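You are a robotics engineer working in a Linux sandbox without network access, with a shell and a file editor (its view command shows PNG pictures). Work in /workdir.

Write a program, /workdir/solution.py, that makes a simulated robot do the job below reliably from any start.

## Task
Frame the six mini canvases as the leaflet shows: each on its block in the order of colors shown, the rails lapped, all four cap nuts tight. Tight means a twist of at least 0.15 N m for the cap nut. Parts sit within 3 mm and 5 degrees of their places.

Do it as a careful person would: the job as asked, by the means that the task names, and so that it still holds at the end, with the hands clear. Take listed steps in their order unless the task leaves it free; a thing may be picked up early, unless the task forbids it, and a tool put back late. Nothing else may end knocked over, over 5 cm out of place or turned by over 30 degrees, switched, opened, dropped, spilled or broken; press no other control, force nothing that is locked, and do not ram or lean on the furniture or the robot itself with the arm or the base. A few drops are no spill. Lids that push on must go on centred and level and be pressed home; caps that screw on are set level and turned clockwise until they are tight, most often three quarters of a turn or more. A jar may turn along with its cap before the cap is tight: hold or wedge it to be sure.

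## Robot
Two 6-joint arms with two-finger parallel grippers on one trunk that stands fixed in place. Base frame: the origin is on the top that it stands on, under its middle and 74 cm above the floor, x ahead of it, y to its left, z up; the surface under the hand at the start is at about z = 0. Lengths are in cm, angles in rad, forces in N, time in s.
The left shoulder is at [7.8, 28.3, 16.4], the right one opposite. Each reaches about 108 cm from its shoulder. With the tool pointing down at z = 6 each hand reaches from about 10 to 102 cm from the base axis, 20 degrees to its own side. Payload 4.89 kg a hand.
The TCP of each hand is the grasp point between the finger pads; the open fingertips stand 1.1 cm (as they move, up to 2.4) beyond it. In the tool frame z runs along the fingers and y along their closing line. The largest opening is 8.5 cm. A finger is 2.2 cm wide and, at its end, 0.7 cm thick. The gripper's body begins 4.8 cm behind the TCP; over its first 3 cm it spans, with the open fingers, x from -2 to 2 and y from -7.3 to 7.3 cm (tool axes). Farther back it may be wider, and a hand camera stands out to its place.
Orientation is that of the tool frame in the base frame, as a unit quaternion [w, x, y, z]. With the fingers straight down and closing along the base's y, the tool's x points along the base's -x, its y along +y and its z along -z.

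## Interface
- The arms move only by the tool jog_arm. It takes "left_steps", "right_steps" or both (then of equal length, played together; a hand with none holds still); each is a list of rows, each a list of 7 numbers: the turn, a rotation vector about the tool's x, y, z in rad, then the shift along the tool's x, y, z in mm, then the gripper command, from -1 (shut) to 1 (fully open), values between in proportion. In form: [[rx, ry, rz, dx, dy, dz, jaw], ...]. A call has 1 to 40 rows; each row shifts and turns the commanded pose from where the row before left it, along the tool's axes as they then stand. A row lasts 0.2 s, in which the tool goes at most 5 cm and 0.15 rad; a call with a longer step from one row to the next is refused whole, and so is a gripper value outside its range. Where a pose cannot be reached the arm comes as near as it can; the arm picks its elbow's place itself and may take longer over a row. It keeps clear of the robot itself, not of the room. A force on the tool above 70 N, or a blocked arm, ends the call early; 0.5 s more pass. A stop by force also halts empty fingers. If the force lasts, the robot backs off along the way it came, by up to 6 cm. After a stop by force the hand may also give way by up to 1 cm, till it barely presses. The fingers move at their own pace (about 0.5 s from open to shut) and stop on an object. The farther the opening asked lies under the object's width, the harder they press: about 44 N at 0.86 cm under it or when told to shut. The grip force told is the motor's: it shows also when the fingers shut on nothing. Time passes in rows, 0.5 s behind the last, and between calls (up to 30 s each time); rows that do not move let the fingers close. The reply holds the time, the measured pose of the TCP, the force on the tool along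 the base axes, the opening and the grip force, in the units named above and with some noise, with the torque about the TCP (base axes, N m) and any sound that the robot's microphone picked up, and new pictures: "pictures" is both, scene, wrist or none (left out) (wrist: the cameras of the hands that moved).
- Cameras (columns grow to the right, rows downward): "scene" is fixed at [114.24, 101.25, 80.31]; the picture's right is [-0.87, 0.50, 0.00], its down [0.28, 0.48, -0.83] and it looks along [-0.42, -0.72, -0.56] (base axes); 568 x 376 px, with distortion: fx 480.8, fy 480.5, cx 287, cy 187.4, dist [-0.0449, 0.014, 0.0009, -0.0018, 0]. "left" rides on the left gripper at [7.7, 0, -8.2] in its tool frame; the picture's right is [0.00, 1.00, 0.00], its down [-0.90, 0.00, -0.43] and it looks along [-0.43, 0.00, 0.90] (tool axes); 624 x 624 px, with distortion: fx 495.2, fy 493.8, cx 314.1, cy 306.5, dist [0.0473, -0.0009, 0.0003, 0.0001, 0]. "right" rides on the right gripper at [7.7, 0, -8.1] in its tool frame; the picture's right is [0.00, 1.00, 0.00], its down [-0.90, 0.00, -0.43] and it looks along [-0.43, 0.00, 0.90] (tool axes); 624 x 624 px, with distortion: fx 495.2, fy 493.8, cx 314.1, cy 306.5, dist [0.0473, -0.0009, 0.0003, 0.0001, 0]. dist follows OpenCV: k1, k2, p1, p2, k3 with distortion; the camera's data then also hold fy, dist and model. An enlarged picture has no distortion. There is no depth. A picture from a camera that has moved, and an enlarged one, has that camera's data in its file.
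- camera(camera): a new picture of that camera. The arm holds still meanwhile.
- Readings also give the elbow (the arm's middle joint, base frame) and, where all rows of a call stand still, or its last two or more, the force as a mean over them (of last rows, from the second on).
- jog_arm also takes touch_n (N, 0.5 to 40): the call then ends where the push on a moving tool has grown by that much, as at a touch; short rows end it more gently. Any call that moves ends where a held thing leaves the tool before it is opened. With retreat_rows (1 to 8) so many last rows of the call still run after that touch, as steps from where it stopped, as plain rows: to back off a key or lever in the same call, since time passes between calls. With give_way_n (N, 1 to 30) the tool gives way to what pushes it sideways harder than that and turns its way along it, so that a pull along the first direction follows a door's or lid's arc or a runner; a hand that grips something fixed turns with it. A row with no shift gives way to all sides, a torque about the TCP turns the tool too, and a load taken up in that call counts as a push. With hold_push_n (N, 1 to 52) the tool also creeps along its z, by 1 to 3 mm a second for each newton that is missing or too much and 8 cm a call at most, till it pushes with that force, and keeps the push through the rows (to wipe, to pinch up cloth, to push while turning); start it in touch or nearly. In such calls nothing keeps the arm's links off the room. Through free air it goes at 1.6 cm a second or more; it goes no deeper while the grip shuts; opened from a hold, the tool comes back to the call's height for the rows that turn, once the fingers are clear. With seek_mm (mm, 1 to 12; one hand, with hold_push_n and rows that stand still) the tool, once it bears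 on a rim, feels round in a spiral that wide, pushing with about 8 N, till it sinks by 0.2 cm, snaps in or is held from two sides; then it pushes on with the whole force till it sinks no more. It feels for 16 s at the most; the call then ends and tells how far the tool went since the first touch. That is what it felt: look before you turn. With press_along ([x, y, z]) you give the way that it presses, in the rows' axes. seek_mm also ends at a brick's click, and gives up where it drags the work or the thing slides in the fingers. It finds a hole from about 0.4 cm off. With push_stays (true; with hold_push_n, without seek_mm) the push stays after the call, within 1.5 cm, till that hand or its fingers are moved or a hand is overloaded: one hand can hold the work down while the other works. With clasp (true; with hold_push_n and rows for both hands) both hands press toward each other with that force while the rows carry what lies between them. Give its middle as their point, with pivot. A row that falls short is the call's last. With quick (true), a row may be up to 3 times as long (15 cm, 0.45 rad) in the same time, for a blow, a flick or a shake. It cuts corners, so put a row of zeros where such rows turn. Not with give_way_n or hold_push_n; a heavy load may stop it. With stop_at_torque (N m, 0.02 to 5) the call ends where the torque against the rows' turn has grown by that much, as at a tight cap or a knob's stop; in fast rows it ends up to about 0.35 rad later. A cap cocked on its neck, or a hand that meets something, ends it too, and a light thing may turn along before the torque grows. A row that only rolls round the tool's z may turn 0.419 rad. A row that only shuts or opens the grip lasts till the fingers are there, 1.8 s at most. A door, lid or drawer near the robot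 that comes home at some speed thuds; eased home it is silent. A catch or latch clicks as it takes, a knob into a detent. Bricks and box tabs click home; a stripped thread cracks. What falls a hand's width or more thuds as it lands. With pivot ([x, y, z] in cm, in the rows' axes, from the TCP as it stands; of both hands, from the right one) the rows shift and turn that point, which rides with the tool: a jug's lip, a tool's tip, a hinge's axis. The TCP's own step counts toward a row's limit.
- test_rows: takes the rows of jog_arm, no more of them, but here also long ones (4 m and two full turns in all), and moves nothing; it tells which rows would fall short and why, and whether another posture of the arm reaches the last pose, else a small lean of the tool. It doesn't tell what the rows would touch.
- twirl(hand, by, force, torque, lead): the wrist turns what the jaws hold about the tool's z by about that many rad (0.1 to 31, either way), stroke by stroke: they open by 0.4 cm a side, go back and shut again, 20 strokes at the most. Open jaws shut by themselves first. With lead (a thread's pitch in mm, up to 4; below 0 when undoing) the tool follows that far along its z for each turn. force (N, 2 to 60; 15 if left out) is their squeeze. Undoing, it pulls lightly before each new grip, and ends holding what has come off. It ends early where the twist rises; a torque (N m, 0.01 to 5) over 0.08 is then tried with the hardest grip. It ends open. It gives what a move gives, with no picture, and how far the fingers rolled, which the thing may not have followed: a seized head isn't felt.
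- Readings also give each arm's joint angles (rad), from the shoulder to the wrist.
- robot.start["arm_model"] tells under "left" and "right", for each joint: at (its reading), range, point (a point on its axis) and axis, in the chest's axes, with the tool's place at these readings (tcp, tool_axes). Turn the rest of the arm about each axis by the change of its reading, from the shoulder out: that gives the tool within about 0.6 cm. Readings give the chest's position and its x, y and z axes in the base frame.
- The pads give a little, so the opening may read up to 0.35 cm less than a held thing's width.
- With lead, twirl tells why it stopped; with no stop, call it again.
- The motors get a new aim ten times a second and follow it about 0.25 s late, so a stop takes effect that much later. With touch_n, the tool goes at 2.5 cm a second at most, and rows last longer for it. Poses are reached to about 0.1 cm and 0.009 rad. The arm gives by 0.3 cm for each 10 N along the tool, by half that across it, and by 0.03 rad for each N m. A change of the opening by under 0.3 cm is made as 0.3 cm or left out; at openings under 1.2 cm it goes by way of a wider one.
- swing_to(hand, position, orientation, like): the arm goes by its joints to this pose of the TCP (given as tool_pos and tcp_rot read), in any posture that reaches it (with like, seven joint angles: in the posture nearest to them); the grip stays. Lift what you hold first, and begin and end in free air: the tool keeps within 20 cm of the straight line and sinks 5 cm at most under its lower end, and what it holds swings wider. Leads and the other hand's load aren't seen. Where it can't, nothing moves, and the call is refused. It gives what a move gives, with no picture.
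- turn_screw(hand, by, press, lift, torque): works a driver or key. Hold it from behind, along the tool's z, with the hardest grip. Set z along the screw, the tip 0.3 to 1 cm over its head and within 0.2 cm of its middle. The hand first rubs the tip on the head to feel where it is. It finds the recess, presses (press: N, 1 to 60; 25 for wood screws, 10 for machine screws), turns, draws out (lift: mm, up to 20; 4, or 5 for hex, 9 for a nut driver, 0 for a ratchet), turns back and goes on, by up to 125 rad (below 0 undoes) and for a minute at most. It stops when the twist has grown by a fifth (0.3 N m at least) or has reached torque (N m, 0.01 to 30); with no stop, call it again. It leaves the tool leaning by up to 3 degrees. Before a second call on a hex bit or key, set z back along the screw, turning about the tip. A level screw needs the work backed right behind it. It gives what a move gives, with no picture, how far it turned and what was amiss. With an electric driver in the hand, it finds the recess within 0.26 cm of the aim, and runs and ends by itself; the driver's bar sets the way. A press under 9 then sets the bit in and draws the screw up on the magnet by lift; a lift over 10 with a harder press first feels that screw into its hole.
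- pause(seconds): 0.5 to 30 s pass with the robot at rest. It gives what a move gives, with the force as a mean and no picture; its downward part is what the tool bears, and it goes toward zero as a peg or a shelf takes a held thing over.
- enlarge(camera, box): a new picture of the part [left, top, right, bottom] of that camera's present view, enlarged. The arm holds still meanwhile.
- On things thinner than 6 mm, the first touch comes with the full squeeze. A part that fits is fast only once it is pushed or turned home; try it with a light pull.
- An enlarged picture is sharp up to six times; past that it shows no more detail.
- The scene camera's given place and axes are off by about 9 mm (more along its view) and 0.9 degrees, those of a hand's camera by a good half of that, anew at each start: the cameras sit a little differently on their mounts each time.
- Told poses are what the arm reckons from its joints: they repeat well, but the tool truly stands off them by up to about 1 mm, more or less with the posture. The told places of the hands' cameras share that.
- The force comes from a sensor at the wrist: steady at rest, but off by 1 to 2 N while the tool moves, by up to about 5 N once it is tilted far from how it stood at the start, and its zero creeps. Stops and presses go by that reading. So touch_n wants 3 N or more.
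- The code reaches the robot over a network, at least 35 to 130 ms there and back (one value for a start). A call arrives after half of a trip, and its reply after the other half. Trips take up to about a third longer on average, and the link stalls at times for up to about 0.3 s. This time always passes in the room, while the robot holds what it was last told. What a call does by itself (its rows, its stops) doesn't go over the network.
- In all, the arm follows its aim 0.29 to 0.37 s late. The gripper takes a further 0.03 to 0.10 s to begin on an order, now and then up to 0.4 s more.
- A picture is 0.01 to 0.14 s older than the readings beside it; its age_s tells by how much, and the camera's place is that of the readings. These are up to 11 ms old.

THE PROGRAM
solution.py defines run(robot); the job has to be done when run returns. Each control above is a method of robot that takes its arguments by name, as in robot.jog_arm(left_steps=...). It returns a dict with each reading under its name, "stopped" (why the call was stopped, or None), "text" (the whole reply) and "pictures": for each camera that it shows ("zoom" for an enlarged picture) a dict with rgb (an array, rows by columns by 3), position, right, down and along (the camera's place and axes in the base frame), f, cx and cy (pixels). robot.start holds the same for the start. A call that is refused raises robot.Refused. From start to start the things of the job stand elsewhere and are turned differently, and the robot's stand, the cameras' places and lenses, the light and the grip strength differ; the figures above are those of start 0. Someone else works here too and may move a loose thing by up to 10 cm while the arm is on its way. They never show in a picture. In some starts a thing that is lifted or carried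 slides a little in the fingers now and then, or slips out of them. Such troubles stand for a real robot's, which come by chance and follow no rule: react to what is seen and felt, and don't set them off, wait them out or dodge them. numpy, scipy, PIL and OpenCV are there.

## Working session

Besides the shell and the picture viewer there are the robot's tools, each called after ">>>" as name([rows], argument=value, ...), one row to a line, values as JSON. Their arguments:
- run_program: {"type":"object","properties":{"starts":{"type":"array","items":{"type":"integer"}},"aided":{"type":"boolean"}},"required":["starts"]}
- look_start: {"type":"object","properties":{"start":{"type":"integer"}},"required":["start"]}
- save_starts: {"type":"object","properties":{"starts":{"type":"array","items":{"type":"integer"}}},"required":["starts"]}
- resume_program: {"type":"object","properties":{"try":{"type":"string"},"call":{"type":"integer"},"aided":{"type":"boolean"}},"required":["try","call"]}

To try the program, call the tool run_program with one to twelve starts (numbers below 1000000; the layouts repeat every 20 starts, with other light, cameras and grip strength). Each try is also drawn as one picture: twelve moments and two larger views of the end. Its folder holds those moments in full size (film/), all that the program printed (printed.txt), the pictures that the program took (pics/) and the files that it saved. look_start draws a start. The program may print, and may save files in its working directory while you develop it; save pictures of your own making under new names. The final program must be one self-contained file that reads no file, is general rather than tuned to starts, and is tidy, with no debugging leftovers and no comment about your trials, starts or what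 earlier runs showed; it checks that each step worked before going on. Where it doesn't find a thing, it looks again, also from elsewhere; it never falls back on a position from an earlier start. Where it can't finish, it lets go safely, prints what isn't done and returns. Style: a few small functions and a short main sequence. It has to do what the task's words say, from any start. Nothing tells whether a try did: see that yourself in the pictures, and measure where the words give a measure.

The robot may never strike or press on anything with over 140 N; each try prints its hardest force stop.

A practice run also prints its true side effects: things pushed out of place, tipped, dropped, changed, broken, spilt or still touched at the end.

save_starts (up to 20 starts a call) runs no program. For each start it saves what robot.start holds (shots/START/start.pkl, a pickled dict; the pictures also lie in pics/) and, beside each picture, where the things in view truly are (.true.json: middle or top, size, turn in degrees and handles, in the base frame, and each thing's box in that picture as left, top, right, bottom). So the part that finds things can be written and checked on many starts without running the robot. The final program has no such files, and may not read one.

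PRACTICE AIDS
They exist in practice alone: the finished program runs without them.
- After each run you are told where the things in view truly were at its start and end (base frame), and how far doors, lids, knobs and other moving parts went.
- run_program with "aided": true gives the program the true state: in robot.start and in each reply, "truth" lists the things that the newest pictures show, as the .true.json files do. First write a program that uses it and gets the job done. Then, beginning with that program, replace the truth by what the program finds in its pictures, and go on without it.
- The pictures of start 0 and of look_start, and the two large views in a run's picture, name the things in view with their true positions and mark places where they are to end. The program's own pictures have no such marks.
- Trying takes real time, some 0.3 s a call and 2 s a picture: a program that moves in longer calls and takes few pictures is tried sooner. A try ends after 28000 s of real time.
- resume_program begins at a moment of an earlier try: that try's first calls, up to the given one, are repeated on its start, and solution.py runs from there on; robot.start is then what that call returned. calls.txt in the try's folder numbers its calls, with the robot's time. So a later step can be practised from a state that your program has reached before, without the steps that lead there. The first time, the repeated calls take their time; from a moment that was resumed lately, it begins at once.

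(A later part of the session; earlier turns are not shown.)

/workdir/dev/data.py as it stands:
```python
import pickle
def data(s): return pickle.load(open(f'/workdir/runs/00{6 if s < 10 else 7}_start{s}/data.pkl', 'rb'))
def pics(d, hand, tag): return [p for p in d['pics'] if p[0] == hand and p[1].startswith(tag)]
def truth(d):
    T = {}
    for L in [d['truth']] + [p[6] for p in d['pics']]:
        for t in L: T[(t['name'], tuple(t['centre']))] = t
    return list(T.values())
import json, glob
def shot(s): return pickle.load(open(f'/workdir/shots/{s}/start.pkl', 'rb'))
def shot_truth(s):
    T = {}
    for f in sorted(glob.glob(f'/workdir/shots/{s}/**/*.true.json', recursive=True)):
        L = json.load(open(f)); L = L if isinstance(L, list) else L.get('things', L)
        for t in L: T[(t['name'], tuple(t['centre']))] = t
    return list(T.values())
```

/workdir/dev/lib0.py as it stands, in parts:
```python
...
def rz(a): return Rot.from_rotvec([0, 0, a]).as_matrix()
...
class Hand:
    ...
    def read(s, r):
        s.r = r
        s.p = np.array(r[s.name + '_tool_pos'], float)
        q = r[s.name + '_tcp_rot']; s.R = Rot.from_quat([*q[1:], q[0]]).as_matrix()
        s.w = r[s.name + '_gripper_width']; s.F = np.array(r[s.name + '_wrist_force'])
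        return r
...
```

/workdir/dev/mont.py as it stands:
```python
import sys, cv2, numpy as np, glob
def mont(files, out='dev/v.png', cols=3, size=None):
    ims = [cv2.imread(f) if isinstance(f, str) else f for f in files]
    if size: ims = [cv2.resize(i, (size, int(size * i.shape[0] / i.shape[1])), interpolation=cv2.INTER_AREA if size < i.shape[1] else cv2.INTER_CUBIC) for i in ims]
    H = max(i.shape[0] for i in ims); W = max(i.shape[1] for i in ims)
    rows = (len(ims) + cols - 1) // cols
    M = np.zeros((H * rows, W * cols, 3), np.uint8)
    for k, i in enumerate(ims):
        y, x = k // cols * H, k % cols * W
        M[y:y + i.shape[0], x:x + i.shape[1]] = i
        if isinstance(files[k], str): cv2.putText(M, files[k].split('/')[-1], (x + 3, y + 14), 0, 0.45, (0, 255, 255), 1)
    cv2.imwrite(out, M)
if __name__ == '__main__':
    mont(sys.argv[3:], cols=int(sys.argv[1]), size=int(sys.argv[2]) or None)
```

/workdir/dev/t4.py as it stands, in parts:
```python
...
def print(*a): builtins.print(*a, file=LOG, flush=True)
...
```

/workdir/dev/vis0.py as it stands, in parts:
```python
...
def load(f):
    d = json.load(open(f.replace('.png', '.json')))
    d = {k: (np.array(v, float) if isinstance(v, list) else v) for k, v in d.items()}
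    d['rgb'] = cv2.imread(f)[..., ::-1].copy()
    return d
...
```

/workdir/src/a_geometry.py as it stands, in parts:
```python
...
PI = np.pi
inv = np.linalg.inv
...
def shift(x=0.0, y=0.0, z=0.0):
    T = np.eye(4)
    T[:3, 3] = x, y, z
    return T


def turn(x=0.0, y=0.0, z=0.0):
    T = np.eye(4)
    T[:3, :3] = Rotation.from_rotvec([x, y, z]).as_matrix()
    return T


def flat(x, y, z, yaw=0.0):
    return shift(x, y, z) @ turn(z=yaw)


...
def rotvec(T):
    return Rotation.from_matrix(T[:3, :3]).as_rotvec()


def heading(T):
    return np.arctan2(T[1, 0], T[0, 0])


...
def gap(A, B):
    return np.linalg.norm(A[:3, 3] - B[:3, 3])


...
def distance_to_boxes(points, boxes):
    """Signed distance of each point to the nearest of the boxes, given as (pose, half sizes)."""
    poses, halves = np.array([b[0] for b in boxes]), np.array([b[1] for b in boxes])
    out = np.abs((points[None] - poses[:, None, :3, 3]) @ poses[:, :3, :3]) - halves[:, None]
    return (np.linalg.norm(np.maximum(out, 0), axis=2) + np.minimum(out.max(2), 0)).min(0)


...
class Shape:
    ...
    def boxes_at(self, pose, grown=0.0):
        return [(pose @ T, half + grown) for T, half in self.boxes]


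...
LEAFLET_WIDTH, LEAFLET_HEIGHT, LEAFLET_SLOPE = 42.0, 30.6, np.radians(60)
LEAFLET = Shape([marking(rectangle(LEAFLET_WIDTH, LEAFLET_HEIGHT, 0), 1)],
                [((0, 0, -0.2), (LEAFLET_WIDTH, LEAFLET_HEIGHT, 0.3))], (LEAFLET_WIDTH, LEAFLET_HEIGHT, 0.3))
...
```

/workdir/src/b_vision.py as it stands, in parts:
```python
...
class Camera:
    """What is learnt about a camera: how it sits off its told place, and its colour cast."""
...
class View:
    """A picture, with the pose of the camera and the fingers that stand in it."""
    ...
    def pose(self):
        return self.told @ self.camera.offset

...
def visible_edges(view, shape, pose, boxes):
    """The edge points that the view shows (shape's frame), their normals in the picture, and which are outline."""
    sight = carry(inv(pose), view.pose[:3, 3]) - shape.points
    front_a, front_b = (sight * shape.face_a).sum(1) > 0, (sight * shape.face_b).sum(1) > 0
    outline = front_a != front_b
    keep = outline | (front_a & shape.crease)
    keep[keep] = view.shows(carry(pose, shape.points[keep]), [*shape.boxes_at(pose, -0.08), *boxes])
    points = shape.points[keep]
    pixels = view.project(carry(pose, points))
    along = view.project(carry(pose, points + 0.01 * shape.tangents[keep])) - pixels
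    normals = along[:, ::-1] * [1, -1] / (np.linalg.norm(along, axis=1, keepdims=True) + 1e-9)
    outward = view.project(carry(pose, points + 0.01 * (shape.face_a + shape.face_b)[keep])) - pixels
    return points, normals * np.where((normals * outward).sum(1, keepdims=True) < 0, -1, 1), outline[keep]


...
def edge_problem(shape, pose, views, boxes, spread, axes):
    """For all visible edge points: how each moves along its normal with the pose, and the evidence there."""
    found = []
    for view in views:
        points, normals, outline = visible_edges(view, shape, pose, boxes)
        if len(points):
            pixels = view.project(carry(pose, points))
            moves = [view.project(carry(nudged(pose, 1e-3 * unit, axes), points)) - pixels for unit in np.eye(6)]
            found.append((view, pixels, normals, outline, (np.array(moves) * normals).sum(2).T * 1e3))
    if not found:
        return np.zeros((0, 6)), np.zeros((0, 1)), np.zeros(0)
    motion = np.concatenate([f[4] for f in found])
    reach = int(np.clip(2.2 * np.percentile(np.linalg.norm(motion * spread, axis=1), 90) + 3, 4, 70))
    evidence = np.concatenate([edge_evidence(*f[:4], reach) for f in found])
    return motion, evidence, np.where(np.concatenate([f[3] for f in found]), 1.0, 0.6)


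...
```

View /workdir/dev/v.png

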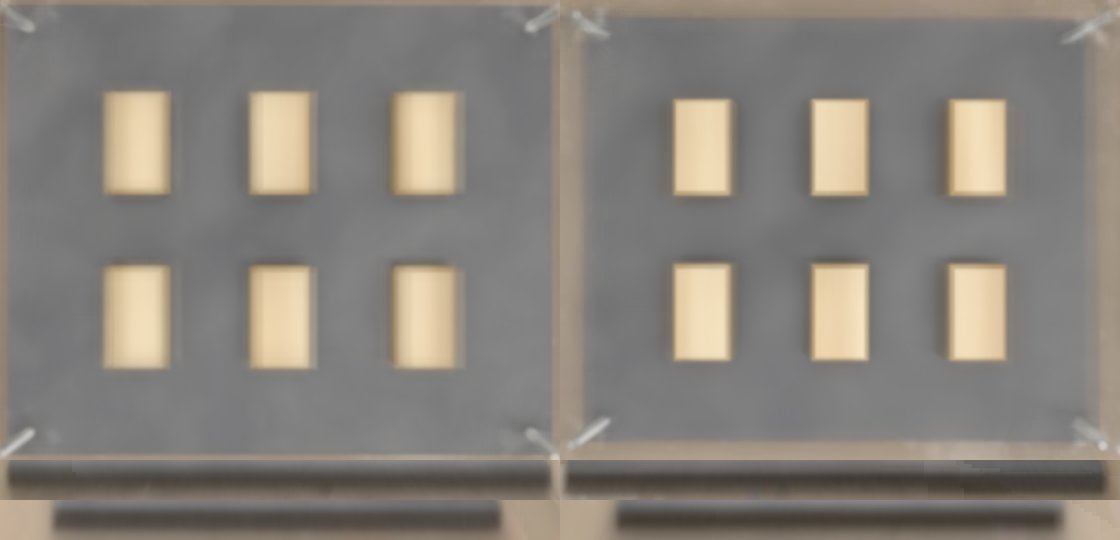

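```bash
cd /workdir
cat > src/d_arm.py <<'E'


# ---------------------------------------------------------------- the arms

class Arm:
    """Where the links of a six-joint arm stand for given poses of its tool."""
    RADII = (5.1, 4.0, 4.2, 4.2, 4.2)
    ROLL_LIMIT = 2.95

    def __init__(self, model, chest):
        base, shoulder, _, elbow, wrist_1, wrist_2, _ = np.add(model["point"], chest)
        across, pointing = np.array(model["axis"][1]), np.array(model["tool_axes"][2])
        self.base = base
        self.offsets = (np.array([shoulder, elbow, wrist_1, wrist_2]) - base) @ across
        self.upper, self.fore = np.linalg.norm(np.cross([elbow - shoulder, wrist_1 - elbow], across), axis=1)
        hand = np.add(model["tcp"], chest) - wrist_2
        self.hand, self.link = hand @ pointing, np.linalg.norm(np.cross(hand, pointing))

    def wrist(self, position, pointing):
        """The wrist's centre, the direction of the elbow's axis, and that of the wrist's middle axis."""
        centre = position - self.hand * pointing
        x, y, _ = (centre - self.base).T
        pan = np.arctan2(y, x) - np.arcsin(np.clip(self.offsets[3] / np.hypot(x, y), -1, 1))
        across = np.stack([-np.sin(pan), np.cos(pan), 0 * pan], -1)
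        return centre, across, unit(np.cross(pointing, across))

    def roll(self, tools):
        across = self.wrist(tools[..., :3, 3], tools[..., :3, 2])[1]
        return np.arctan2((across * tools[..., :3, 0]).sum(-1), (across * tools[..., :3, 1]).sum(-1))

    def line(self, start, end, step=4.0):
        """Poses from start to end, a row apart, that keep the last joint within its range."""
        rolls = self.roll(np.array([start, end]))
        sweep = max(np.linalg.norm(rotvec(inv(start) @ end)), abs(rolls[1] - rolls[0]))
        for count in range(int(max(gap(start, end) / step, sweep / 0.13)) + 1, 200):
            share = np.linspace(0, 1, count + 1)
            poses = start + share[:, None, None] * (end - start)
            pointing = unit(poses[:, :3, 2])
            back = -self.wrist(poses[:, :3, 3], pointing)[2]
            roll = np.interp(share, [0, 1], rolls)[:, None]
            x = np.cos(roll) * back + np.sin(roll) * np.cross(pointing, back)
            poses[:, :3, :3] = np.stack([x, np.cross(pointing, x), pointing], -1)
            if np.linalg.norm(rotvec(inv(poses[:-1]) @ poses[1:]), axis=1).max() < 0.14:
                break
        return poses[1:]

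    def clearance(self, tools, boxes):
        """For each tool pose, how far the links stay from the boxes; far below zero where it is out of reach."""
        centre, across, middle = self.wrist(tools[:, :3, 3], tools[:, :3, 2])
        wrist_2 = centre - self.link * middle
        span = wrist_2 - self.offsets[3] * across - self.base
        reach = np.linalg.norm(span, axis=1, keepdims=True)
        along = (self.upper ** 2 - self.fore ** 2 + reach ** 2) / (2 * reach)
        elbow = (along * span + np.sqrt(np.maximum(self.upper ** 2 - along ** 2, 0)) * np.cross(span, across)) / reach
        shoulder_side, elbow_side, wrist_side, _ = self.base + self.offsets[:, None, None] * across
        links = [(shoulder_side, shoulder_side + elbow), (elbow_side + elbow, wrist_side + span),
                 (wrist_side + span, wrist_2), (wrist_2, centre), (centre, tools[:, :3, 3] - 12 * tools[:, :3, 2])]
        room = np.full(len(tools), np.inf)
        for (start, end), radius, count in zip(links, self.RADII, (22, 12, 4, 4, 4)):
            points = np.linspace(start, end, count)
            distance = distance_to_boxes(points.reshape(-1, 3), boxes).reshape(count, -1)
            room = np.minimum(room, distance.min(0) - radius)
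        reachable = (reach[:, 0] < self.upper + self.fore - 2) & (np.abs(self.roll(tools)) < self.ROLL_LIMIT)
        return np.where(reachable, room, -99.0)
E
python3 - <<'E'
s=open('/workdir/src/a_geometry.py').read()
s=s.replace("return Rotation.from_matrix(T[:3, :3]).as_rotvec()","return Rotation.from_matrix(T[..., :3, :3]).as_rotvec()")
s=s.replace('''def heading(T):''','''def unit(vectors):
    return vectors / (np.linalg.norm(vectors, axis=-1, keepdims=True) + 1e-12)


def heading(T):''')
open('/workdir/src/a_geometry.py','w').write(s)
s=open('/workdir/src/b_vision.py').read()
s=s.replace("1e-3 * unit, axes), points)) - pixels for unit in np.eye(6)]","1e-3 * way, axes), points)) - pixels for way in np.eye(6)]")
s=s.replace("normals = along[:, ::-1] * [1, -1] / (np.linalg.norm(along, axis=1, keepdims=True) + 1e-9)","normals = unit(along[:, ::-1] * [1, -1])")
open('/workdir/src/b_vision.py','w').write(s)
E
cat > dev/t_arm.py <<'E'
from common import *
def leaflet_pose(x, y, yaw):
    h = LEAFLET_HEIGHT / 2
    return flat(x, y, 0, np.radians(yaw)) @ shift(0, -9.65, 0) @ turn(x=LEAFLET_SLOPE) @ shift(0, h, 0)
DOWN = turn(y=PI)
st = shot(0)
for h in ('left', 'right'):
    a = Arm(st['arm_model'][h], st['chest position']); print(vars(a))
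    print(a.line(flat(50, 20, 10, 2.5) @ DOWN, flat(60, -5, 10, -2.8) @ DOWN @ turn(y=.5)).shape)
for s in (1, 4, 13, 18, 16, 17, 12):
    d = data(s); T = truth(d); st = shot(s)
    L = [t for t in T if 'leaf' in t['name']]
    P = leaflet_pose(*L[0]['centre'][:2], L[0]['yaw']); boxes = LEAFLET.boxes_at(P)
    print('==', s, L[0]['centre'], L[0]['yaw'])
    a = Arm(st['arm_model']['left'], st['chest position'])
    for t in d['truth']:
        if 'nut' in t['name'] or 'canv' in t['name']:
            out = []
            for tilt in (0, 15, 30, 45):
                yaws = np.radians(np.arange(-180, 180, 15))
                tools = np.array([flat(*t['centre'], y) @ DOWN @ turn(y=-np.radians(tilt)) @ shift(0, 0, -2.0) for y in yaws])
                c = a.clearance(tools, boxes); out.append(f'{c.max():5.1f}@{np.degrees(yaws[c.argmax()]):4.0f}')
            if float(out[0][:5]) < 1.5: print('  ', t['name'][:8], t['centre'], t['tilt'], *out)
E
cd dev && python3 t_arm.py
```

```text
{'base': array([ 5.99, 41.99, 16.41]), 'offsets': array([-13.802,  -0.7  ,  -0.698, -13.402]), 'upper': np.float64(42.499784201978436), 'fore': np.float64(39.20501248936161), 'hand': np.float64(24.210864000000008), 'link': np.float64(10.000148903735484)}
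(40, 4, 4)
{'base': array([  5.99, -42.01,  16.41]), 'offsets': array([13.8  ,  0.699,  0.693, 13.396]), 'upper': np.float64(42.50474597491103), 'fore': np.float64(39.20051188538522), 'hand': np.float64(24.20395199999999), 'link': np.float64(9.997190849480718)}
(11, 4, 4)
== 1 [20.5, 6.7, 13.3] 88.0
   pink min [55.5, 39.5, 1.5] 0  -1.4@-180  -0.4@  75   0.4@  75   0.4@  75
   yellow m [58.7, 19.4, 1.5] 0   1.4@  45   2.8@  45   3.5@  45   3.4@  60
   teal min [44.5, 39.5, 1.5] 0  -0.2@-180   1.6@  75   2.7@  75   3.0@  90
   blue min [54.0, 30.7, 1.5] 0   0.5@  45   2.0@  60   2.8@  60   2.9@  75
   cap nut [67.6, 35.8, 1.6] 0  -2.9@-150  -1.9@  60  -1.5@  60  -1.5@ -75
   cap nut [69.9, 24.0, 1.0] 90  -2.3@  45  -1.0@  45  -0.5@  45  -0.8@  60
   cap nut [62.4, 30.1, 1.6] 0  -1.1@-165   0.2@  45   0.8@  60   0.6@  60
   cap nut [59.9, 34.3, 1.6] 0  -1.3@-150  -0.1@  60   0.6@  60   0.6@  75
== 4 [25.4, 10.0, 13.3] 90.0
   cap nut [69.8, 34.8, 1.0] 90  -0.1@-150   1.1@  45   1.5@  60   1.0@  60
   cap nut [67.4, 39.2, 1.6] 0  -0.1@-150   1.1@  60   1.5@  60   1.2@  75
   cap nut [62.3, 40.5, 1.6] 0   0.8@-180   1.9@  60   2.5@  75   2.2@  75
== 13 [24.6, 6.3, 13.3] 105.0
   purple m [49.6, 37.6, 1.5] 0  -0.3@-180   0.5@  75   1.1@  75   1.1@  75
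   pink min [60.5, 44.5, 1.5] 0  -0.5@-180  -0.0@ -75   0.5@ -60   0.9@ -45
   orange m [49.8, 28.5, 1.5] 0   1.0@-165   2.3@  60   3.1@  60   3.1@  75
   yellow m [59.5, 24.9, 1.5] 0  -0.4@-165   0.6@  45   1.0@  60   0.9@  60
   teal min [50.4, 46.3, 1.5] 0  -0.2@-180   0.3@ -60   1.1@ -45   2.0@ -45
   blue min [60.5, 36.0, 1.5] 0  -0.9@-150  -0.6@ -75  -0.1@ -75   0.4@ -60
   cap nut [66.9, 26.8, 1.6] 0  -1.6@  45  -1.1@  30  -0.9@ -75  -0.5@ -75
   cap nut [69.0, 46.8, 1.6] 0  -0.5@-180  -0.0@ -75   0.4@ -60   0.8@ -60
   cap nut [72.8, 26.9, 1.6] 0  -2.1@-165  -1.5@ -90  -1.0@ -75  -0.6@ -75
   cap nut [69.7, 38.7, 1.6] 0  -1.1@-150  -0.6@ -75  -0.1@ -75   0.3@ -60
== 18 [23.4, 12.6, 13.3] 88.0
   pink min [55.5, 44.5, 1.5] 0  -0.3@-180   0.9@  75   1.7@  75   1.5@  90
   teal min [45.4, 46.4, 1.5] 0   0.1@-180   1.8@  90   2.8@  90   3.0@  90
   cap nut [67.7, 30.8, 1.6] 0  -0.1@  45   1.1@  45   1.6@  60   1.3@  60
   cap nut [66.7, 35.7, 1.6] 0  -0.6@-150   0.5@  60   1.1@  60   0.7@  75
   cap nut [67.4, 43.4, 1.6] 0  -2.0@-180  -0.9@  60  -0.5@  75  -0.8@  75
== 16 [21.3, 1.2, 13.3] 98.0
== 17 [21.1, -3.4, 13.3] 87.0
== 12 [19.9, -4.7, 13.3] 98.0
```

```bash
cd /workdir/dev && cat > t_arm2.py <<'E'
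from common import *
def leaflet_pose(x, y, yaw):
    h = LEAFLET_HEIGHT / 2
    return flat(x, y, 0, np.radians(yaw)) @ shift(0, -9.65, 0) @ turn(x=LEAFLET_SLOPE) @ shift(0, h, 0)
for s in range(20):
    d = data(s); T = truth(d); st = shot(s)
    L = [t for t in T if 'leaf' in t['name']]
    if not L: continue
    boxes = LEAFLET.boxes_at(leaflet_pose(*L[0]['centre'][:2], L[0]['yaw']))
    out = []
    for p in d['pics']:
        a = Arm(st['arm_model'][p[0]], st['chest position']); P = shift(*p[2]); P[:3, :3] = p[3]
        l = [t for t in p[6] if 'leaf' in t['name']]
        out.append(f'{a.clearance(P[None], boxes)[0]:4.1f}' + ('*' + str(l[0]['centre'][1]) if l else ''))
    print(s, L[0]['centre'][:2], *out)
E
python3 t_arm2.py; grep -h -i -B1 -A1 "block" ../runs/006_start1/log.txt ../runs/007_start13/log.txt | cut -c1-260; cat ../runs/006_start1/printed.txt | tail -20 | cut -c1-400
```

```text
1 [20.5, 6.7]  9.6 10.1  8.5  6.2 12.5 10.2*6.7  9.7 10.8*6.7 -1.0 -0.2 -3.1  0.9  7.1*2.7  6.5*2.7  2.0  6.9*2.7
3 [22.7, 0.2]  6.0  6.9  3.6  3.5 12.5*0.2 11.0*0.2  8.3*0.2 11.3*0.2  3.6  4.2  2.3  2.1  9.5*0.2  8.9*0.2  4.0*0.2  9.4*0.2
4 [25.4, 10.0] 14.5 15.2 12.6 10.1 18.3*10.0 15.5*10.0 14.8 16.3*10.0  2.8  3.7  0.2  4.3 10.9*10.0 10.6*10.0  5.2 11.0*10.0
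5 [25.8, -2.3]  6.2  7.1  3.5  4.4 10.8 10.7*-2.3  6.6 10.7*-2.3  7.6  8.4  5.4  5.9  9.6 12.1*-2.3  1.4 12.1*-2.3
6 [22.5, -2.2]  2.6  3.3  0.7  0.6  7.1  5.3  3.1  5.4  6.3  7.1  4.4  4.7 10.8*-2.2 10.6  4.7 11.0
12 [19.9, -4.7]  2.3  3.1  0.1  1.5  8.4*-4.7  7.9  4.3  7.9  8.0  8.3  7.4  5.3  8.6*-4.7  9.6  3.6  9.8
13 [24.6, 6.3] 13.8 14.8 10.9  9.4 16.8*6.2 12.4*6.2 12.3 13.0*6.2 -1.0 -0.3 -1.9 -0.6  4.0*5.7  3.2*5.7 -0.7  3.6*5.7
14 [23.3, -1.9]  3.5  4.3  1.5  1.6  7.4  6.5  3.5  6.6  6.4  7.2  4.4  4.9  9.2 10.6  1.9 10.8*-1.9
15 [24.5, 0.3]  6.0  6.8  3.8  3.2 11.2*0.3  9.7*0.3  7.1*0.3 10.0*0.3  5.3  6.3  3.0  4.6 11.4*0.3 11.6*0.3  5.2*0.3 11.9*0.3
16 [21.3, 1.2]  6.4  7.2  4.1  3.6 12.1*1.2 11.0*1.2  8.1 11.3*1.2  2.3  2.8  1.5  0.6  6.3*1.2  6.6*1.2  0.7  6.9*1.2
17 [21.1, -3.4]  0.9  1.6 -0.9 -0.4  6.4*-3.4  6.2*-3.4  2.4  6.2*-3.4  6.6  7.3  5.2  4.7 10.1*-3.4 11.1*-3.4  3.4 11.4*-3.4
18 [23.4, 12.6] 16.1 16.6 14.6 11.9 17.3 12.3 14.5 13.5  1.5  2.3 -0.9  3.1  8.1  7.4  2.5  7.8*12.6
19 [21.8, -2.8]  2.2  3.0  0.1  0.7  9.1*-2.8  8.3*-2.8  5.0*-2.8  8.4*-2.8  6.2  6.9  4.8  4.4 11.8*-2.8 11.6*-2.8  6.0*-2.8 12.0*-2.8
left go [54.118 39.    32.299] -> [54.1  39.02 32.29] drot [-0.    -0.003  0.002] w 8.53 F [-0.4  0.3  0.1] t 30.8 
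left go [68.118 25.    32.299] -> [66.31 26.85 32.33] drot [-0.009 -0.001  0.002] w 8.53 F [-0.8  0.1 -0.1] t 32.7 stopped in row 5 (left hand): the arm was blocked; the commanded pose is now the measured one
left go [58.099  1.    34.298] -> [58.04  0.93 34.31] drot [-0.003 -0.001 -0.003] w 8.53 F [-0.5  0.1 -0.2] t 34.9 
```

```bash
cd /workdir
cat >> src/d_arm.py <<'E'


class Setback(Exception):
    """A step did not go as planned; it may be tried again."""


class Hand:
    """One arm with its gripper and its camera."""

    def __init__(self, robot, side):
        self.robot, self.side, self.camera = robot, side, Camera()
        self.arm = Arm(robot.start["arm_model"][side], robot.start["chest position"])
        self.jaw = 1.0
        self.read(robot.start)

    def read(self, reply):
        """Take in a reply's readings; gives why the call was stopped, if it was."""
        self.pose = shift(*reply[f"{self.side}_tool_pos"])
        self.pose[:3, :3] = Rotation.from_quat(np.roll(reply[f"{self.side}_tcp_rot"], -1)).as_matrix()
        self.opening = reply[f"{self.side}_gripper_width"]
        return reply["stopped"]

    def play(self, poses, **options):
        steps = inv([self.pose, *poses[:-1]]) @ poses
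        rows = np.c_[rotvec(steps), 10 * steps[:, :3, 3], np.full(len(steps), self.jaw)].tolist()
        for first in range(0, len(rows), 40):
            stopped = self.read(self.robot.jog_arm(**{f"{self.side}_steps": rows[first:first + 40]}, **options))
            if stopped:
                return stopped
        return None

    def move(self, *targets, step=4.0):
        """Go through these poses on straight lines, in free air."""
        lines = [self.arm.line(a, b, step) for a, b in zip([self.pose, *targets], targets)]
        stopped = self.play(np.concatenate(lines))
        if stopped or gap(self.pose, targets[-1]) > 1.0:
            raise Setback(f"the {self.side} hand did not get there: {stopped}")

    def settle(self, target):
        """Go to a pose and take out what error remains."""
        for _ in range(3):
            self.move(target)
            if gap(self.pose, target) < 0.03 and np.linalg.norm(rotvec(inv(self.pose) @ target)) < 0.002:
                return

    def feel(self, target, force=4.0):
        """Go slowly toward a pose; tells whether something was touched on the way."""
        return self.play(self.arm.line(self.pose, target, 0.4), touch_n=force) is not None

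    def open_to(self, opening):
        self.jaw = float(np.clip(2 * opening / FULL_OPENING - 1, -1, 1))
        self.play([self.pose])

    def look(self):
        reply = self.robot.camera(camera=self.side)
        self.read(reply)
        return View(reply["pictures"][self.side], self.camera, self.pose, self.opening)
E
cat > dev/build.sh <<'E'
#!/bin/bash
# usage: build.sh [dev files...]  -> solution.py = src/[a-y]_*.py + dev files (or src/z_*.py)
cd /workdir
if [ $# -eq 0 ]; then cat src/[a-z]_*.py > solution.py; else cat src/[a-y]_*.py dev/devlib.py "$@" > solution.py; fi
python3 -c "import ast;ast.parse(open('/workdir/solution.py').read())" && wc -l solution.py
E
chmod +x dev/build.sh
cat > dev/devlib.py <<'E'


import builtins, pickle, time, traceback
np.set_printoptions(precision=3, suppress=True, linewidth=170)
LOG = open('log.txt', 'w')
def log(*a): builtins.print(*a, file=LOG, flush=True)
def ps(T): return f'[{T[0,3]:.2f} {T[1,3]:.2f} {T[2,3]:.2f} | {np.degrees(heading(T)):.2f} z {T[0,2]:.3f} {T[1,2]:.3f} {T[2,2]:.2f}]'
def err(A, B):
    D = inv(B) @ A
    return f'{D[:3,3]} {rotvec(D)}'
VIEWS = []
_look = Hand.look
def look(self):
    cam = self.robot.camera
    def spy(**k):
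        r = cam(**k); VIEWS.append((self.side, TAG[0], None, None, r[self.side + '_gripper_width'], r['pictures'][self.side], r.get('truth'))); return r
    class P: camera = staticmethod(spy)
    robot, self.robot = self.robot, P
    try: v = _look(self)
    finally: self.robot = robot
    VIEWS[-1] = (*VIEWS[-1][:2], self.pose[:3, 3].copy(), self.pose[:3, :3].copy(), *VIEWS[-1][4:])
    v.index = len(VIEWS) - 1
    return v
TAG = ['']
Hand.look = look
_read = Hand.read
def read(self, reply):
    self.reply = reply
    return _read(self, reply)
Hand.read = read
def save(**k): pickle.dump(dict(pics=VIEWS, **k), open('data.pkl', 'wb'))
E
cat > dev/e1.py <<'E'

DOWN = turn(y=PI)
def aimed(point, distance, yaw=0.0, pitch=0.0):
    R = turn(z=yaw) @ DOWN @ turn(y=pitch)
    return shift(*point) @ R @ turn(y=-0.446) @ shift(0, 0, -distance) @ turn(y=0.446) @ shift(-7.7, 0, 8.2)
def run(robot):
    L, R = Hand(robot, 'left'), Hand(robot, 'right')
    L.move(flat(42, 44, 32) @ DOWN)
    # accuracy
    rng = np.random.default_rng(0)
    for k in range(4):
        T = flat(55 + rng.normal() * 4, -10 + rng.normal() * 6, 14, rng.normal()) @ DOWN
        for i in range(3):
            R.move(T); log('move', i, err(R.pose, T))
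        R.read(robot.pause(seconds=0.5)); log('pause', err(R.pose, T))
        T = T @ shift(0, 0, 3); R.feel(T); log('feel', err(R.pose, T))
        T = T @ shift(0.03, 0.03, 0) @ turn(z=.002); R.move(T); log('tiny', err(R.pose, T))
    R.move(flat(52, -12, 30) @ DOWN)
    for yaw, pitch, pt, d in ((2.4, -0.45, (23, 0, 13), 50), (2.0, -0.55, (18, 0, 15), 45), (1.5, -0.6, (15, 0, 18), 40)):
        T = aimed(pt, d, yaw, pitch); log(ps(T), R.arm.roll(T))
        R.move(T); R.look()
    R.open_to(2.5)
    P = flat(20.5, 6.7, 0, np.radians(88)) @ shift(0, -9.65, 0) @ turn(x=LEAFLET_SLOPE) @ shift(0, LEAFLET_HEIGHT, 0)
    G = P @ turn(x=PI / 2) @ turn(z=PI)
    for g in (G, G @ turn(z=PI)):
        log(ps(g), g[:3, 0], R.arm.roll(g))
    g = min((G, G @ turn(z=PI)), key=lambda g: abs(R.arm.roll(g)))
    R.move(g @ shift(0, 0, -8)); R.look()
    robot.camera(camera='scene')
    R.move(g @ shift(0, 0, -4)); R.look()
    save()
E
dev/build.sh dev/e1.py
```

```text
641 solution.py
```

>>> run_program(starts=[1], aided=true)

```text
start 1: the program crashed; ended at 40 s after 28 calls; force stops 0; side effects: none; picture: runs/008_start1/film.png
truly, at the start (base frame, cm): frame backboard middle [50.2, 0.6, 2.2], turned -12.0 degrees; long rail middle [49.3, -37.6, 1.9], turned 170.0 degrees; short rail middle [51.3, -32.1, 1.9], turned 170.0 degrees; long rail middle [51.3, -26.2, 1.9], turned 170.0 degrees; short rail middle [48.0, -20.1, 1.9], turned -12.0 degrees; purple mini canvas middle [44.5, 31.0, 1.5], turned 90.0 degrees; pink mini canvas middle [55.5, 39.5, 1.5], turned 90.0 degrees; orange mini canvas middle [46.7, 20.1, 1.5], turned -18.0 degrees; yellow mini canvas middle [58.7, 19.4, 1.5], turned -91.0 degrees; teal mini canvas middle [44.5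, 39.5, 1.5], turned 90.0 degrees; blue mini canvas middle [54.0, 30.7, 1.5], turned 175.0 degrees; cap nut middle [67.6, 35.8, 1.6], turned 93.0 degrees; cap nut middle [69.9, 24.0, 1.0], turned 85.0 degrees; cap nut middle [62.4, 30.1, 1.6], turned -66.0 degrees; cap nut middle [59.9, 34.3, 1.6], turned 125.0 degrees; parts board middle [50.8, -29.1, 0.5], turned 80.0 degrees
truly, at the end (base frame, cm): frame backboard middle [50.2, 0.6, 2.2], turned -12.0 degrees; long rail middle [49.3, -37.6, 1.9], turned 170.0 degrees; short rail middle [51.3, -32.1, 1.9], turned 170.0 degrees; long rail middle [51.3, -26.2, 1.9], turned 170.0 degrees; short rail middle [48.0, -20.1, 1.9], turned -12.0 degrees; purple mini canvas middle [44.5, 31.0, 1.5], turned 90.0 degrees; pink mini canvas middle [55.5, 39.5, 1.5], turned 90.0 degrees; orange mini canvas middle [46.7, 20.1, 1.5], turned -18.0 degrees; yellow mini canvas middle [58.7, 19.4, 1.5], turned -91.0 degrees; teal mini canvas middle [44.5, 39.5, 1.5], turned 90.0 degrees; blue mini canvas middle [54.0, 30.7, 1.5], turned 175.0 degrees; cap nut middle [67.6, 35.8, 1.6], turned 93.0 degrees; cap nut middle [69.9, 24.0, 1.0], turned 85.0 degrees; cap nut middle [62.4, 30.1, 1.6], turned -66.0 degrees; cap nut middle [59.9, 34.3, 1.6], turned 125.0 degrees; parts board middle [52.5, 31.0, 0.5], turned 90.0 degrees
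Traceback (most recent call last):
  File "solution.py", line 631, in run
    R.move(T); R.look()
               ~~~~~~^^
  File "solution.py", line 598, in look
    try: v = _look(self)
             ~~~~~^^^^^^
  File "solution.py", line 577, in look
    reply = self.robot.camera(camera=self.side)
  File "solution.py", line 595, in spy
    r = cam(**k); VIEWS.append((self.side, TAG[0], None, None, r[self.side + '_gripper_width'], r['pictures'][self.side], r.get('truth'))); return r
                                                               ~^^^^^^^^^^^^^^^^^^^^^^^^^^^^^^
KeyError: 'right_gripper_width'
```

```bash
cd /workdir && cat runs/008_start1/log.txt; wc -l src/*
```

```text
move 0 [0.001 0.004 0.06 ] [-0.003 -0.003 -0.002]
move 1 [-0.023 -0.014 -0.09 ] [ 0.007  0.004 -0.002]
move 2 [0.015 0.002 0.04 ] [-0.003 -0.003  0.008]
pause [0.015 0.002 0.04 ] [-0.003 -0.003  0.006]
feel [-0.029 -0.006  0.04 ] [-0.004 -0.001 -0.001]
tiny [ 0.049 -0.03  -0.08 ] [ 0.007  0.004 -0.003]
move 0 [0.019 0.033 0.02 ] [-0.005 -0.005  0.006]
move 1 [0.019 0.033 0.05 ] [-0.001  0.004 -0.005]
move 2 [-0.019 -0.035 -0.06 ] [-0.003  0.004  0.004]
pause [-0.013 -0.022 -0.04 ] [-0.001  0.004  0.006]
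feel [-0.032 -0.029  0.06 ] [ 0.003 -0.006 -0.005]
tiny [-0.034  0.037 -0.06 ] [-0.001  0.004  0.002]
move 0 [ 0.013 -0.04  -0.04 ] [-0.003 -0.003 -0.001]
move 1 [-0.014 -0.057 -0.01 ] [ 0.004 -0.001 -0.001]
move 2 [-0.029  0.034  0.02 ] [-0.004  0.006 -0.001]
pause [-0.035  0.027  0.02 ] [-0.004  0.006 -0.001]
feel [-0.043  0.033 -0.01 ] [ 0.004 -0.001 -0.001]
tiny [ 0.026  0.011 -0.06 ] [-0.003 -0.003  0.003]
move 0 [-0.002 -0.     0.03 ] [-0.002 -0.004 -0.001]
move 1 [ 0.027  0.041 -0.02 ] [ 0.006  0.006 -0.001]
move 2 [-0.051 -0.022 -0.01 ] [ 0.    -0.002  0.001]
pause [-0.042 -0.002  0.01 ] [ 0.    -0.002 -0.001]
feel [ 0.038  0.011 -0.03 ] [ 0.    -0.002 -0.001]
tiny [-0.001 -0.039  0.06 ] [-0.006  0.004  0.005]
[44.05 -19.28 40.20 | -42.49 z -0.321 0.294 -0.90] -2.4044078907988955
  224 src/a_geometry.py
  234 src/b_vision.py
  121 src/d_arm.py
  579 total
```

```bash
cd /workdir && python3 - <<'E'
s=open('src/d_arm.py').read()
s=s.replace('''        reply = self.robot.camera(camera=self.side)
        self.read(reply)
        return View(reply["pictures"][self.side], self.camera, self.pose, self.opening)
''','''        return View(self.robot.camera(camera=self.side)["pictures"][self.side], self.camera, self.pose, self.opening)
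''')
open('src/d_arm.py','w').write(s)
s=open('dev/devlib.py').read()
s=s.replace("r[self.side + '_gripper_width'], r['pictures']","self.opening, r['pictures']")
open('dev/devlib.py','w').write(s)
s=open('dev/e1.py').read()
a=s.index('    rng = np'); b=s.index('    R.move(flat(52, -12, 30)')
s=s[:a]+'''    T = flat(55, -10, 14, 0.6) @ DOWN
    R.move(T); cmd = R.pose.copy()
    def do(rows, tag, **k):
        nonlocal cmd
        for r in rows: cmd = cmd @ shift(*np.array(r[3:]) / 10) @ turn(*r[:3])
        R.read(robot.jog_arm(right_steps=[[*r, 1.0] for r in rows], **k))
        log(f'{tag:8}', err(R.pose, cmd), R.reply['right_joint angles'], R.reply['time'])
    Z = [0] * 6
    for i in range(2): do([Z], 'zero')
    do([Z] * 8, 'zero8')
    for i in range(4): do([[0, 0, 0, .3, 0, 0]], 'x.3')
    for i in range(2): do([[0, 0, 0, -.3, 0, 0]], '-x.3')
    for i in range(4): do([[0, 0, 0, 0, 0, 5]], 'z5')
    for i in range(2): do([[0, 0, 0, 0, 0, -5]], '-z5')
    for i in range(5): do([[0, 0, .002, 0, 0, 0]], 'rz')
    for i in range(5): do([[0, 0, -.002, 0, 0, 0]], '-rz')
    for i in range(2):
        do([[0, 0, 0, 0, 20, 0]], 'y20'); do([Z] * 5, 'zero5'); do([[0, 0, 0, 0, -20, 0]], '-y20'); do([Z] * 5, 'zero5')
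    for i in range(2):
        do([[0, 0, .1, 0, 0, 0]], 'rz.1'); do([[0, 0, -.1, 0, 0, 0]], '-rz.1')
    for i in range(3): do([[0, 0, 0, 0, 0, 4]] * 3, 'touch', touch_n=4)
'''+s[b:]
open('dev/e1.py','w').write(s)
E
dev/build.sh dev/e1.py
```

```text
652 solution.py
```

>>> run_program(starts=[1], aided=true)

```text
start 1: the program crashed; ended at 60 s after 48 calls; force stops 0; side effects: none; picture: runs/009_start1/film.png
truly, at the start (base frame, cm): frame backboard middle [50.2, 0.6, 2.2], turned -12.0 degrees; long rail middle [49.3, -37.6, 1.9], turned 170.0 degrees; short rail middle [51.3, -32.1, 1.9], turned 170.0 degrees; long rail middle [51.3, -26.2, 1.9], turned 170.0 degrees; short rail middle [48.0, -20.1, 1.9], turned -12.0 degrees; purple mini canvas middle [44.5, 31.0, 1.5], turned 90.0 degrees; pink mini canvas middle [55.5, 39.5, 1.5], turned 90.0 degrees; orange mini canvas middle [46.7, 20.1, 1.5], turned -18.0 degrees; yellow mini canvas middle [58.7, 19.4, 1.5], turned -91.0 degrees; teal mini canvas middle [44.5, 39.5, 1.5], turned 90.0 degrees; blue mini canvas middle [54.0, 30.7, 1.5], turned 175.0 degrees; cap nut middle [67.6, 35.8, 1.6], turned 93.0 degrees; cap nut middle [69.9, 24.0, 1.0], turned 85.0 degrees; cap nut middle [62.4, 30.1, 1.6], turned -66.0 degrees; cap nut middle [59.9, 34.3, 1.6], turned 125.0 degrees; parts board middle [50.8, -29.1, 0.5], turned 80.0 degrees
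truly, at the end (base frame, cm): frame backboard middle [50.2, 0.6, 2.2], turned -12.0 degrees; long rail middle [49.3, -37.6, 1.9], turned 170.0 degrees; short rail middle [51.3, -32.1, 1.9], turned 170.0 degrees; long rail middle [51.3, -26.2, 1.9], turned 170.0 degrees; short rail middle [48.0, -20.1, 1.9], turned -12.0 degrees; purple mini canvas middle [44.5, 31.0, 1.5], turned 90.0 degrees; pink mini canvas middle [55.5, 39.5, 1.5], turned 90.0 degrees; orange mini canvas middle [46.7, 20.1, 1.5], turned -18.0 degrees; yellow mini canvas middle [58.7, 19.4, 1.5], turned -91.0 degrees; teal mini canvas middle [44.5, 39.5, 1.5], turned 90.0 degrees; blue mini canvas middle [54.0, 30.7, 1.5], turned 175.0 degrees; cap nut middle [67.6, 35.8, 1.6], turned 93.0 degrees; cap nut middle [69.9, 24.0, 1.0], turned 85.0 degrees; cap nut middle [62.4, 30.1, 1.6], turned -66.0 degrees; cap nut middle [59.9, 34.3, 1.6], turned 125.0 degrees; parts board middle [52.5, 31.0, 0.5], turned 90.0 degrees
Traceback (most recent call last):
  File "solution.py", line 642, in run
    R.move(T); R.look()
    ~~~~~~^^^
  File "solution.py", line 559, in move
    raise Setback(f"the {self.side} hand did not get there: {stopped}")
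<run_path>.Setback: the right hand did not get there: None
```

```bash
cd /workdir && cat runs/009_start1/log.txt; ls runs/009_start1/pics | grep png
```

```text
zero     [ 0.008  0.006 -0.01 ] [ 0.001 -0.002  0.002] [0.347, 0.302, 0.0, 1.77, 2.066, 1.569, -0.253] 4.1
zero     [ 0.008  0.006 -0.01 ] [ 0.001 -0.002  0.002] [0.347, 0.302, 0.0, 1.77, 2.066, 1.569, -0.253] 5.0
zero8    [ 0.008  0.006 -0.01 ] [ 0.001 -0.002  0.002] [0.347, 0.302, 0.0, 1.77, 2.066, 1.569, -0.253] 7.3
x.3      [-0.022  0.006 -0.01 ] [ 0.001 -0.002  0.002] [0.347, 0.302, 0.0, 1.77, 2.066, 1.569, -0.253] 8.2
x.3      [-0.052  0.006 -0.01 ] [ 0.001 -0.002  0.002] [0.347, 0.302, 0.0, 1.77, 2.066, 1.569, -0.253] 9.1
x.3      [ 0.013 -0.026 -0.03 ] [ 0.001 -0.002  0.002] [0.346, 0.298, 0.0, 1.772, 2.068, 1.569, -0.255] 10.0
x.3      [-0.023 -0.018 -0.03 ] [ 0.001 -0.002  0.002] [0.346, 0.298, 0.0, 1.772, 2.068, 1.569, -0.255] 10.9
-x.3     [ 0.007 -0.018 -0.03 ] [ 0.001 -0.002  0.002] [0.346, 0.298, 0.0, 1.772, 2.068, 1.569, -0.255] 11.8
-x.3     [ 0.037 -0.018 -0.03 ] [ 0.001 -0.002  0.002] [0.346, 0.298, 0.0, 1.772, 2.068, 1.569, -0.255] 12.7
z5       [ 0.056 -0.03  -0.08 ] [-0.    -0.     0.002] [0.346, 0.304, 0.0, 1.777, 2.079, 1.569, -0.255] 13.6
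z5       [ 0.032 -0.035 -0.05 ] [ 0.001 -0.002  0.002] [0.346, 0.311, 0.0, 1.784, 2.091, 1.569, -0.255] 14.5
z5       [ 0.052 -0.033 -0.05 ] [-0.    -0.     0.002] [0.346, 0.318, 0.0, 1.791, 2.103, 1.569, -0.255] 15.4
z5       [ 0.037 -0.032 -0.07 ] [ 0.001 -0.002  0.002] [0.347, 0.323, 0.0, 1.796, 2.117, 1.569, -0.255] 16.3
-z5      [ 0.038 -0.031 -0.05 ] [-0.    -0.     0.002] [0.347, 0.318, 0.0, 1.791, 2.105, 1.569, -0.255] 17.2
-z5      [ 0.065 -0.012 -0.06 ] [ 0.001 -0.002  0.002] [0.347, 0.311, 0.0, 1.785, 2.093, 1.569, -0.255] 18.1
rz       [ 0.065 -0.012 -0.05 ] [ 0.001 -0.002 -0.   ] [0.347, 0.311, 0.0, 1.784, 2.093, 1.569, -0.255] 19.0
rz       [ 0.065 -0.012 -0.05 ] [ 0.001 -0.002 -0.002] [0.347, 0.311, 0.0, 1.784, 2.093, 1.569, -0.255] 19.9
rz       [ 0.065 -0.013 -0.05 ] [ 0.001 -0.002  0.005] [0.347, 0.311, 0.0, 1.784, 2.093, 1.569, -0.246] 20.8
rz       [ 0.065 -0.013 -0.05 ] [ 0.001 -0.002  0.003] [0.347, 0.311, 0.0, 1.784, 2.093, 1.569, -0.246] 21.6
rz       [ 0.065 -0.013 -0.05 ] [ 0.001 -0.002  0.001] [0.347, 0.311, 0.0, 1.784, 2.093, 1.569, -0.246] 22.6
-rz      [ 0.065 -0.013 -0.05 ] [ 0.001 -0.002  0.003] [0.347, 0.311, 0.0, 1.784, 2.093, 1.569, -0.246] 23.4
-rz      [ 0.065 -0.013 -0.05 ] [ 0.001 -0.002  0.005] [0.347, 0.311, 0.0, 1.784, 2.093, 1.569, -0.246] 24.4
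-rz      [ 0.065 -0.012 -0.05 ] [ 0.001 -0.002  0.007] [0.347, 0.311, 0.0, 1.784, 2.093, 1.569, -0.246] 25.2
-rz      [ 0.065 -0.012 -0.05 ] [ 0.001 -0.002  0.009] [0.347, 0.311, 0.0, 1.784, 2.093, 1.569, -0.246] 26.1
-rz      [ 0.065 -0.012 -0.04 ] [ 0.001 -0.002  0.002] [0.347, 0.311, 0.0, 1.784, 2.093, 1.569, -0.255] 27.1
y20      [-0.02  -0.055 -0.024] [ 0.001 -0.002  0.002] [0.38, 0.312, 0.0, 1.784, 2.093, 1.569, -0.22] 27.9
zero5    [-0.023 -0.069 -0.024] [ 0.001 -0.002  0.002] [0.38, 0.312, 0.0, 1.784, 2.093, 1.569, -0.22] 29.6
-y20     [ 0.051 -0.046 -0.04 ] [ 0.001 -0.002  0.002] [0.346, 0.311, 0.0, 1.785, 2.093, 1.567, -0.257] 30.6
zero5    [ 0.046 -0.037 -0.03 ] [ 0.001 -0.002  0.002] [0.346, 0.311, 0.0, 1.785, 2.093, 1.569, -0.255] 32.3
y20      [ 0.013 -0.033 -0.004] [0.002 0.001 0.002] [0.38, 0.312, 0.0, 1.784, 2.093, 1.569, -0.22] 33.1
zero5    [ 0.018 -0.041 -0.014] [ 0.001 -0.002  0.002] [0.38, 0.311, 0.0, 1.785, 2.093, 1.569, -0.22] 34.9
-y20     [ 0.001 -0.008 -0.01 ] [-0.001 -0.003 -0.   ] [0.347, 0.312, 0.0, 1.784, 2.093, 1.567, -0.255] 35.8
zero5    [ 0.003  0.006 -0.01 ] [ 0.001 -0.002  0.002] [0.347, 0.312, 0.0, 1.784, 2.093, 1.569, -0.253] 37.5
rz.1     [-0.02  -0.076 -0.   ] [ 0.    -0.002 -0.   ] [0.346, 0.312, 0.0, 1.784, 2.093, 1.567, -0.157] 38.4
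-rz.1    [-0.01  -0.063 -0.   ] [ 0.001 -0.002  0.006] [0.346, 0.312, 0.0, 1.784, 2.093, 1.569, -0.251] 39.3
rz.1     [-0.016 -0.062  0.01 ] [ 0.    -0.002 -0.   ] [0.346, 0.312, 0.0, 1.784, 2.093, 1.567, -0.157] 40.2
-rz.1    [-0.015 -0.055 -0.05 ] [ 0.001 -0.002  0.006] [0.346, 0.312, 0.0, 1.782, 2.091, 1.569, -0.251] 41.1
touch    [-0.036 -0.034 -0.08 ] [ 0.001 -0.002  0.006] [0.346, 0.326, 0.0, 1.798, 2.121, 1.569, -0.251] 42.4
touch    [ 0.004 -0.031 -0.04 ] [ 0.001 -0.002  0.006] [0.346, 0.342, 0.0, 1.812, 2.152, 1.569, -0.251] 43.7
touch    [-0.024 -0.052 -0.04 ] [ 0.001 -0.002  0.006] [0.346, 0.358, 0.0, 1.826, 2.182, 1.569, -0.25] 45.0
[44.05 -19.28 40.20 | -42.49 z -0.321 0.294 -0.90] -2.4044078907988955
[29.20 -24.48 36.50 | -65.41 z -0.218 0.475 -0.85] -2.349341137154082
[13.33 -23.57 35.62 | -94.06 z 0.040 0.563 -0.83] -2.51844968247421
000_left.png
000_right.png
000_scene.png
054_right.png
056_right.png
```

```bash
cd /workdir && python3 dev/mont.py 3 520 runs/009_start1/pics/054_right.png runs/009_start1/pics/056_right.png runs/009_start1/film/$(ls runs/009_start1/film | tail -1); ls runs/009_start1/film
```

```text
00_0s.png
01_7s.png
02_13s.png
03_18s.png
04_23s.png
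05_30s.png
06_35s.png
07_40s.png
08_47s.png
09_52s.png
10_60s.png
11_60s.png
```

View /workdir/dev/v.png

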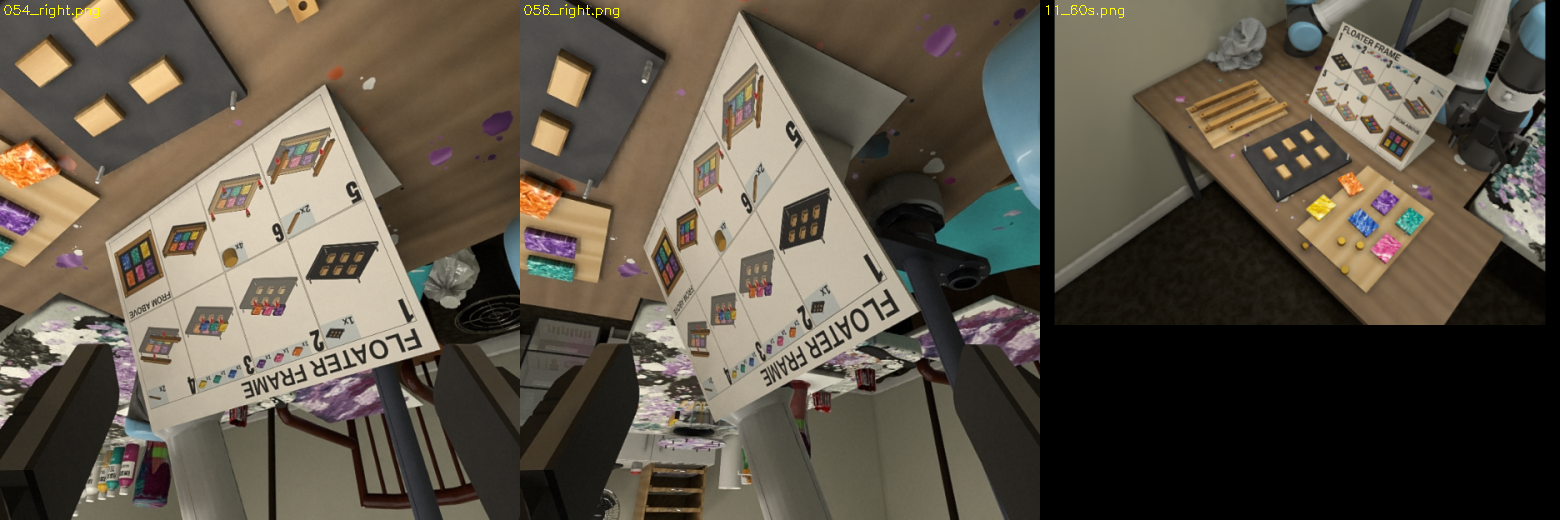

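```bash
cd /workdir && cat > dev/tri.py <<'E'
import json, numpy as np
def ray(f, u, v):
    c = json.load(open(f))
    d = np.array(c['along']) + np.array(c['right']) * (u - c['cx']) / c['f'] + np.array(c['down']) * (v - c['cy']) / c['f']
    return np.array(c['position']), d / np.linalg.norm(d)
def at_z(f, u, v, z):
    p, d = ray(f, u, v); return p + d * (z - p[2]) / d[2]
E
cd dev && python3 - <<'E'
from tri import *
np.set_printoptions(precision=1, suppress=True)
k=624/520
A='../runs/009_start1/pics/054_right.json'; B='../runs/009_start1/pics/056_right.json'
def plane(f,a,b):
    p,d=ray(f,a[0]*k,a[1]*k); _,e=ray(f,b[0]*k,b[1]*k); n=np.cross(d,e); n/=np.linalg.norm(n); return n,n@p
n1,c1=plane(A,(387,370),(426,518)); n2,c2=plane(B,(409,275),(460,385))
for z in (10,20,30,50): print(np.linalg.solve([n1,n2,[0,0,1]],[c1,c2,z]))
print('foot',at_z(B,387*k,97*k,0),at_z(B,220*k,12*k,0))
import glob
S='../start0/pics/000_scene.json'
print('table corners', at_z(S,152,135,0), at_z(S,272,88,0), 'wall foot', at_z(S,5,308,-74), at_z(S,160,232,-74))
E
cd .. && python3 -c "
import sys; sys.path.insert(0,'dev')
from data import *; import cv2
cv2.imwrite('dev/v.png', cv2.resize(shot(2)['pictures']['scene']['rgb'][...,::-1],None,fx=1.6,fy=1.6))"
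```

```text
[-1.1 -1.3 10. ]
[-6.1  0.2 20. ]
[-11.2   1.7  30. ]
[-21.3   4.7  50. ]
foot [  9.2 -14.2   0. ] [ 29.  -14.9   0. ]
table corners [ 79.2 -56.4   0. ] [ 20.9 -73.5   0. ] wall foot [146.9 -79.  -74. ] [ 74.9 -95.6 -74. ]
```

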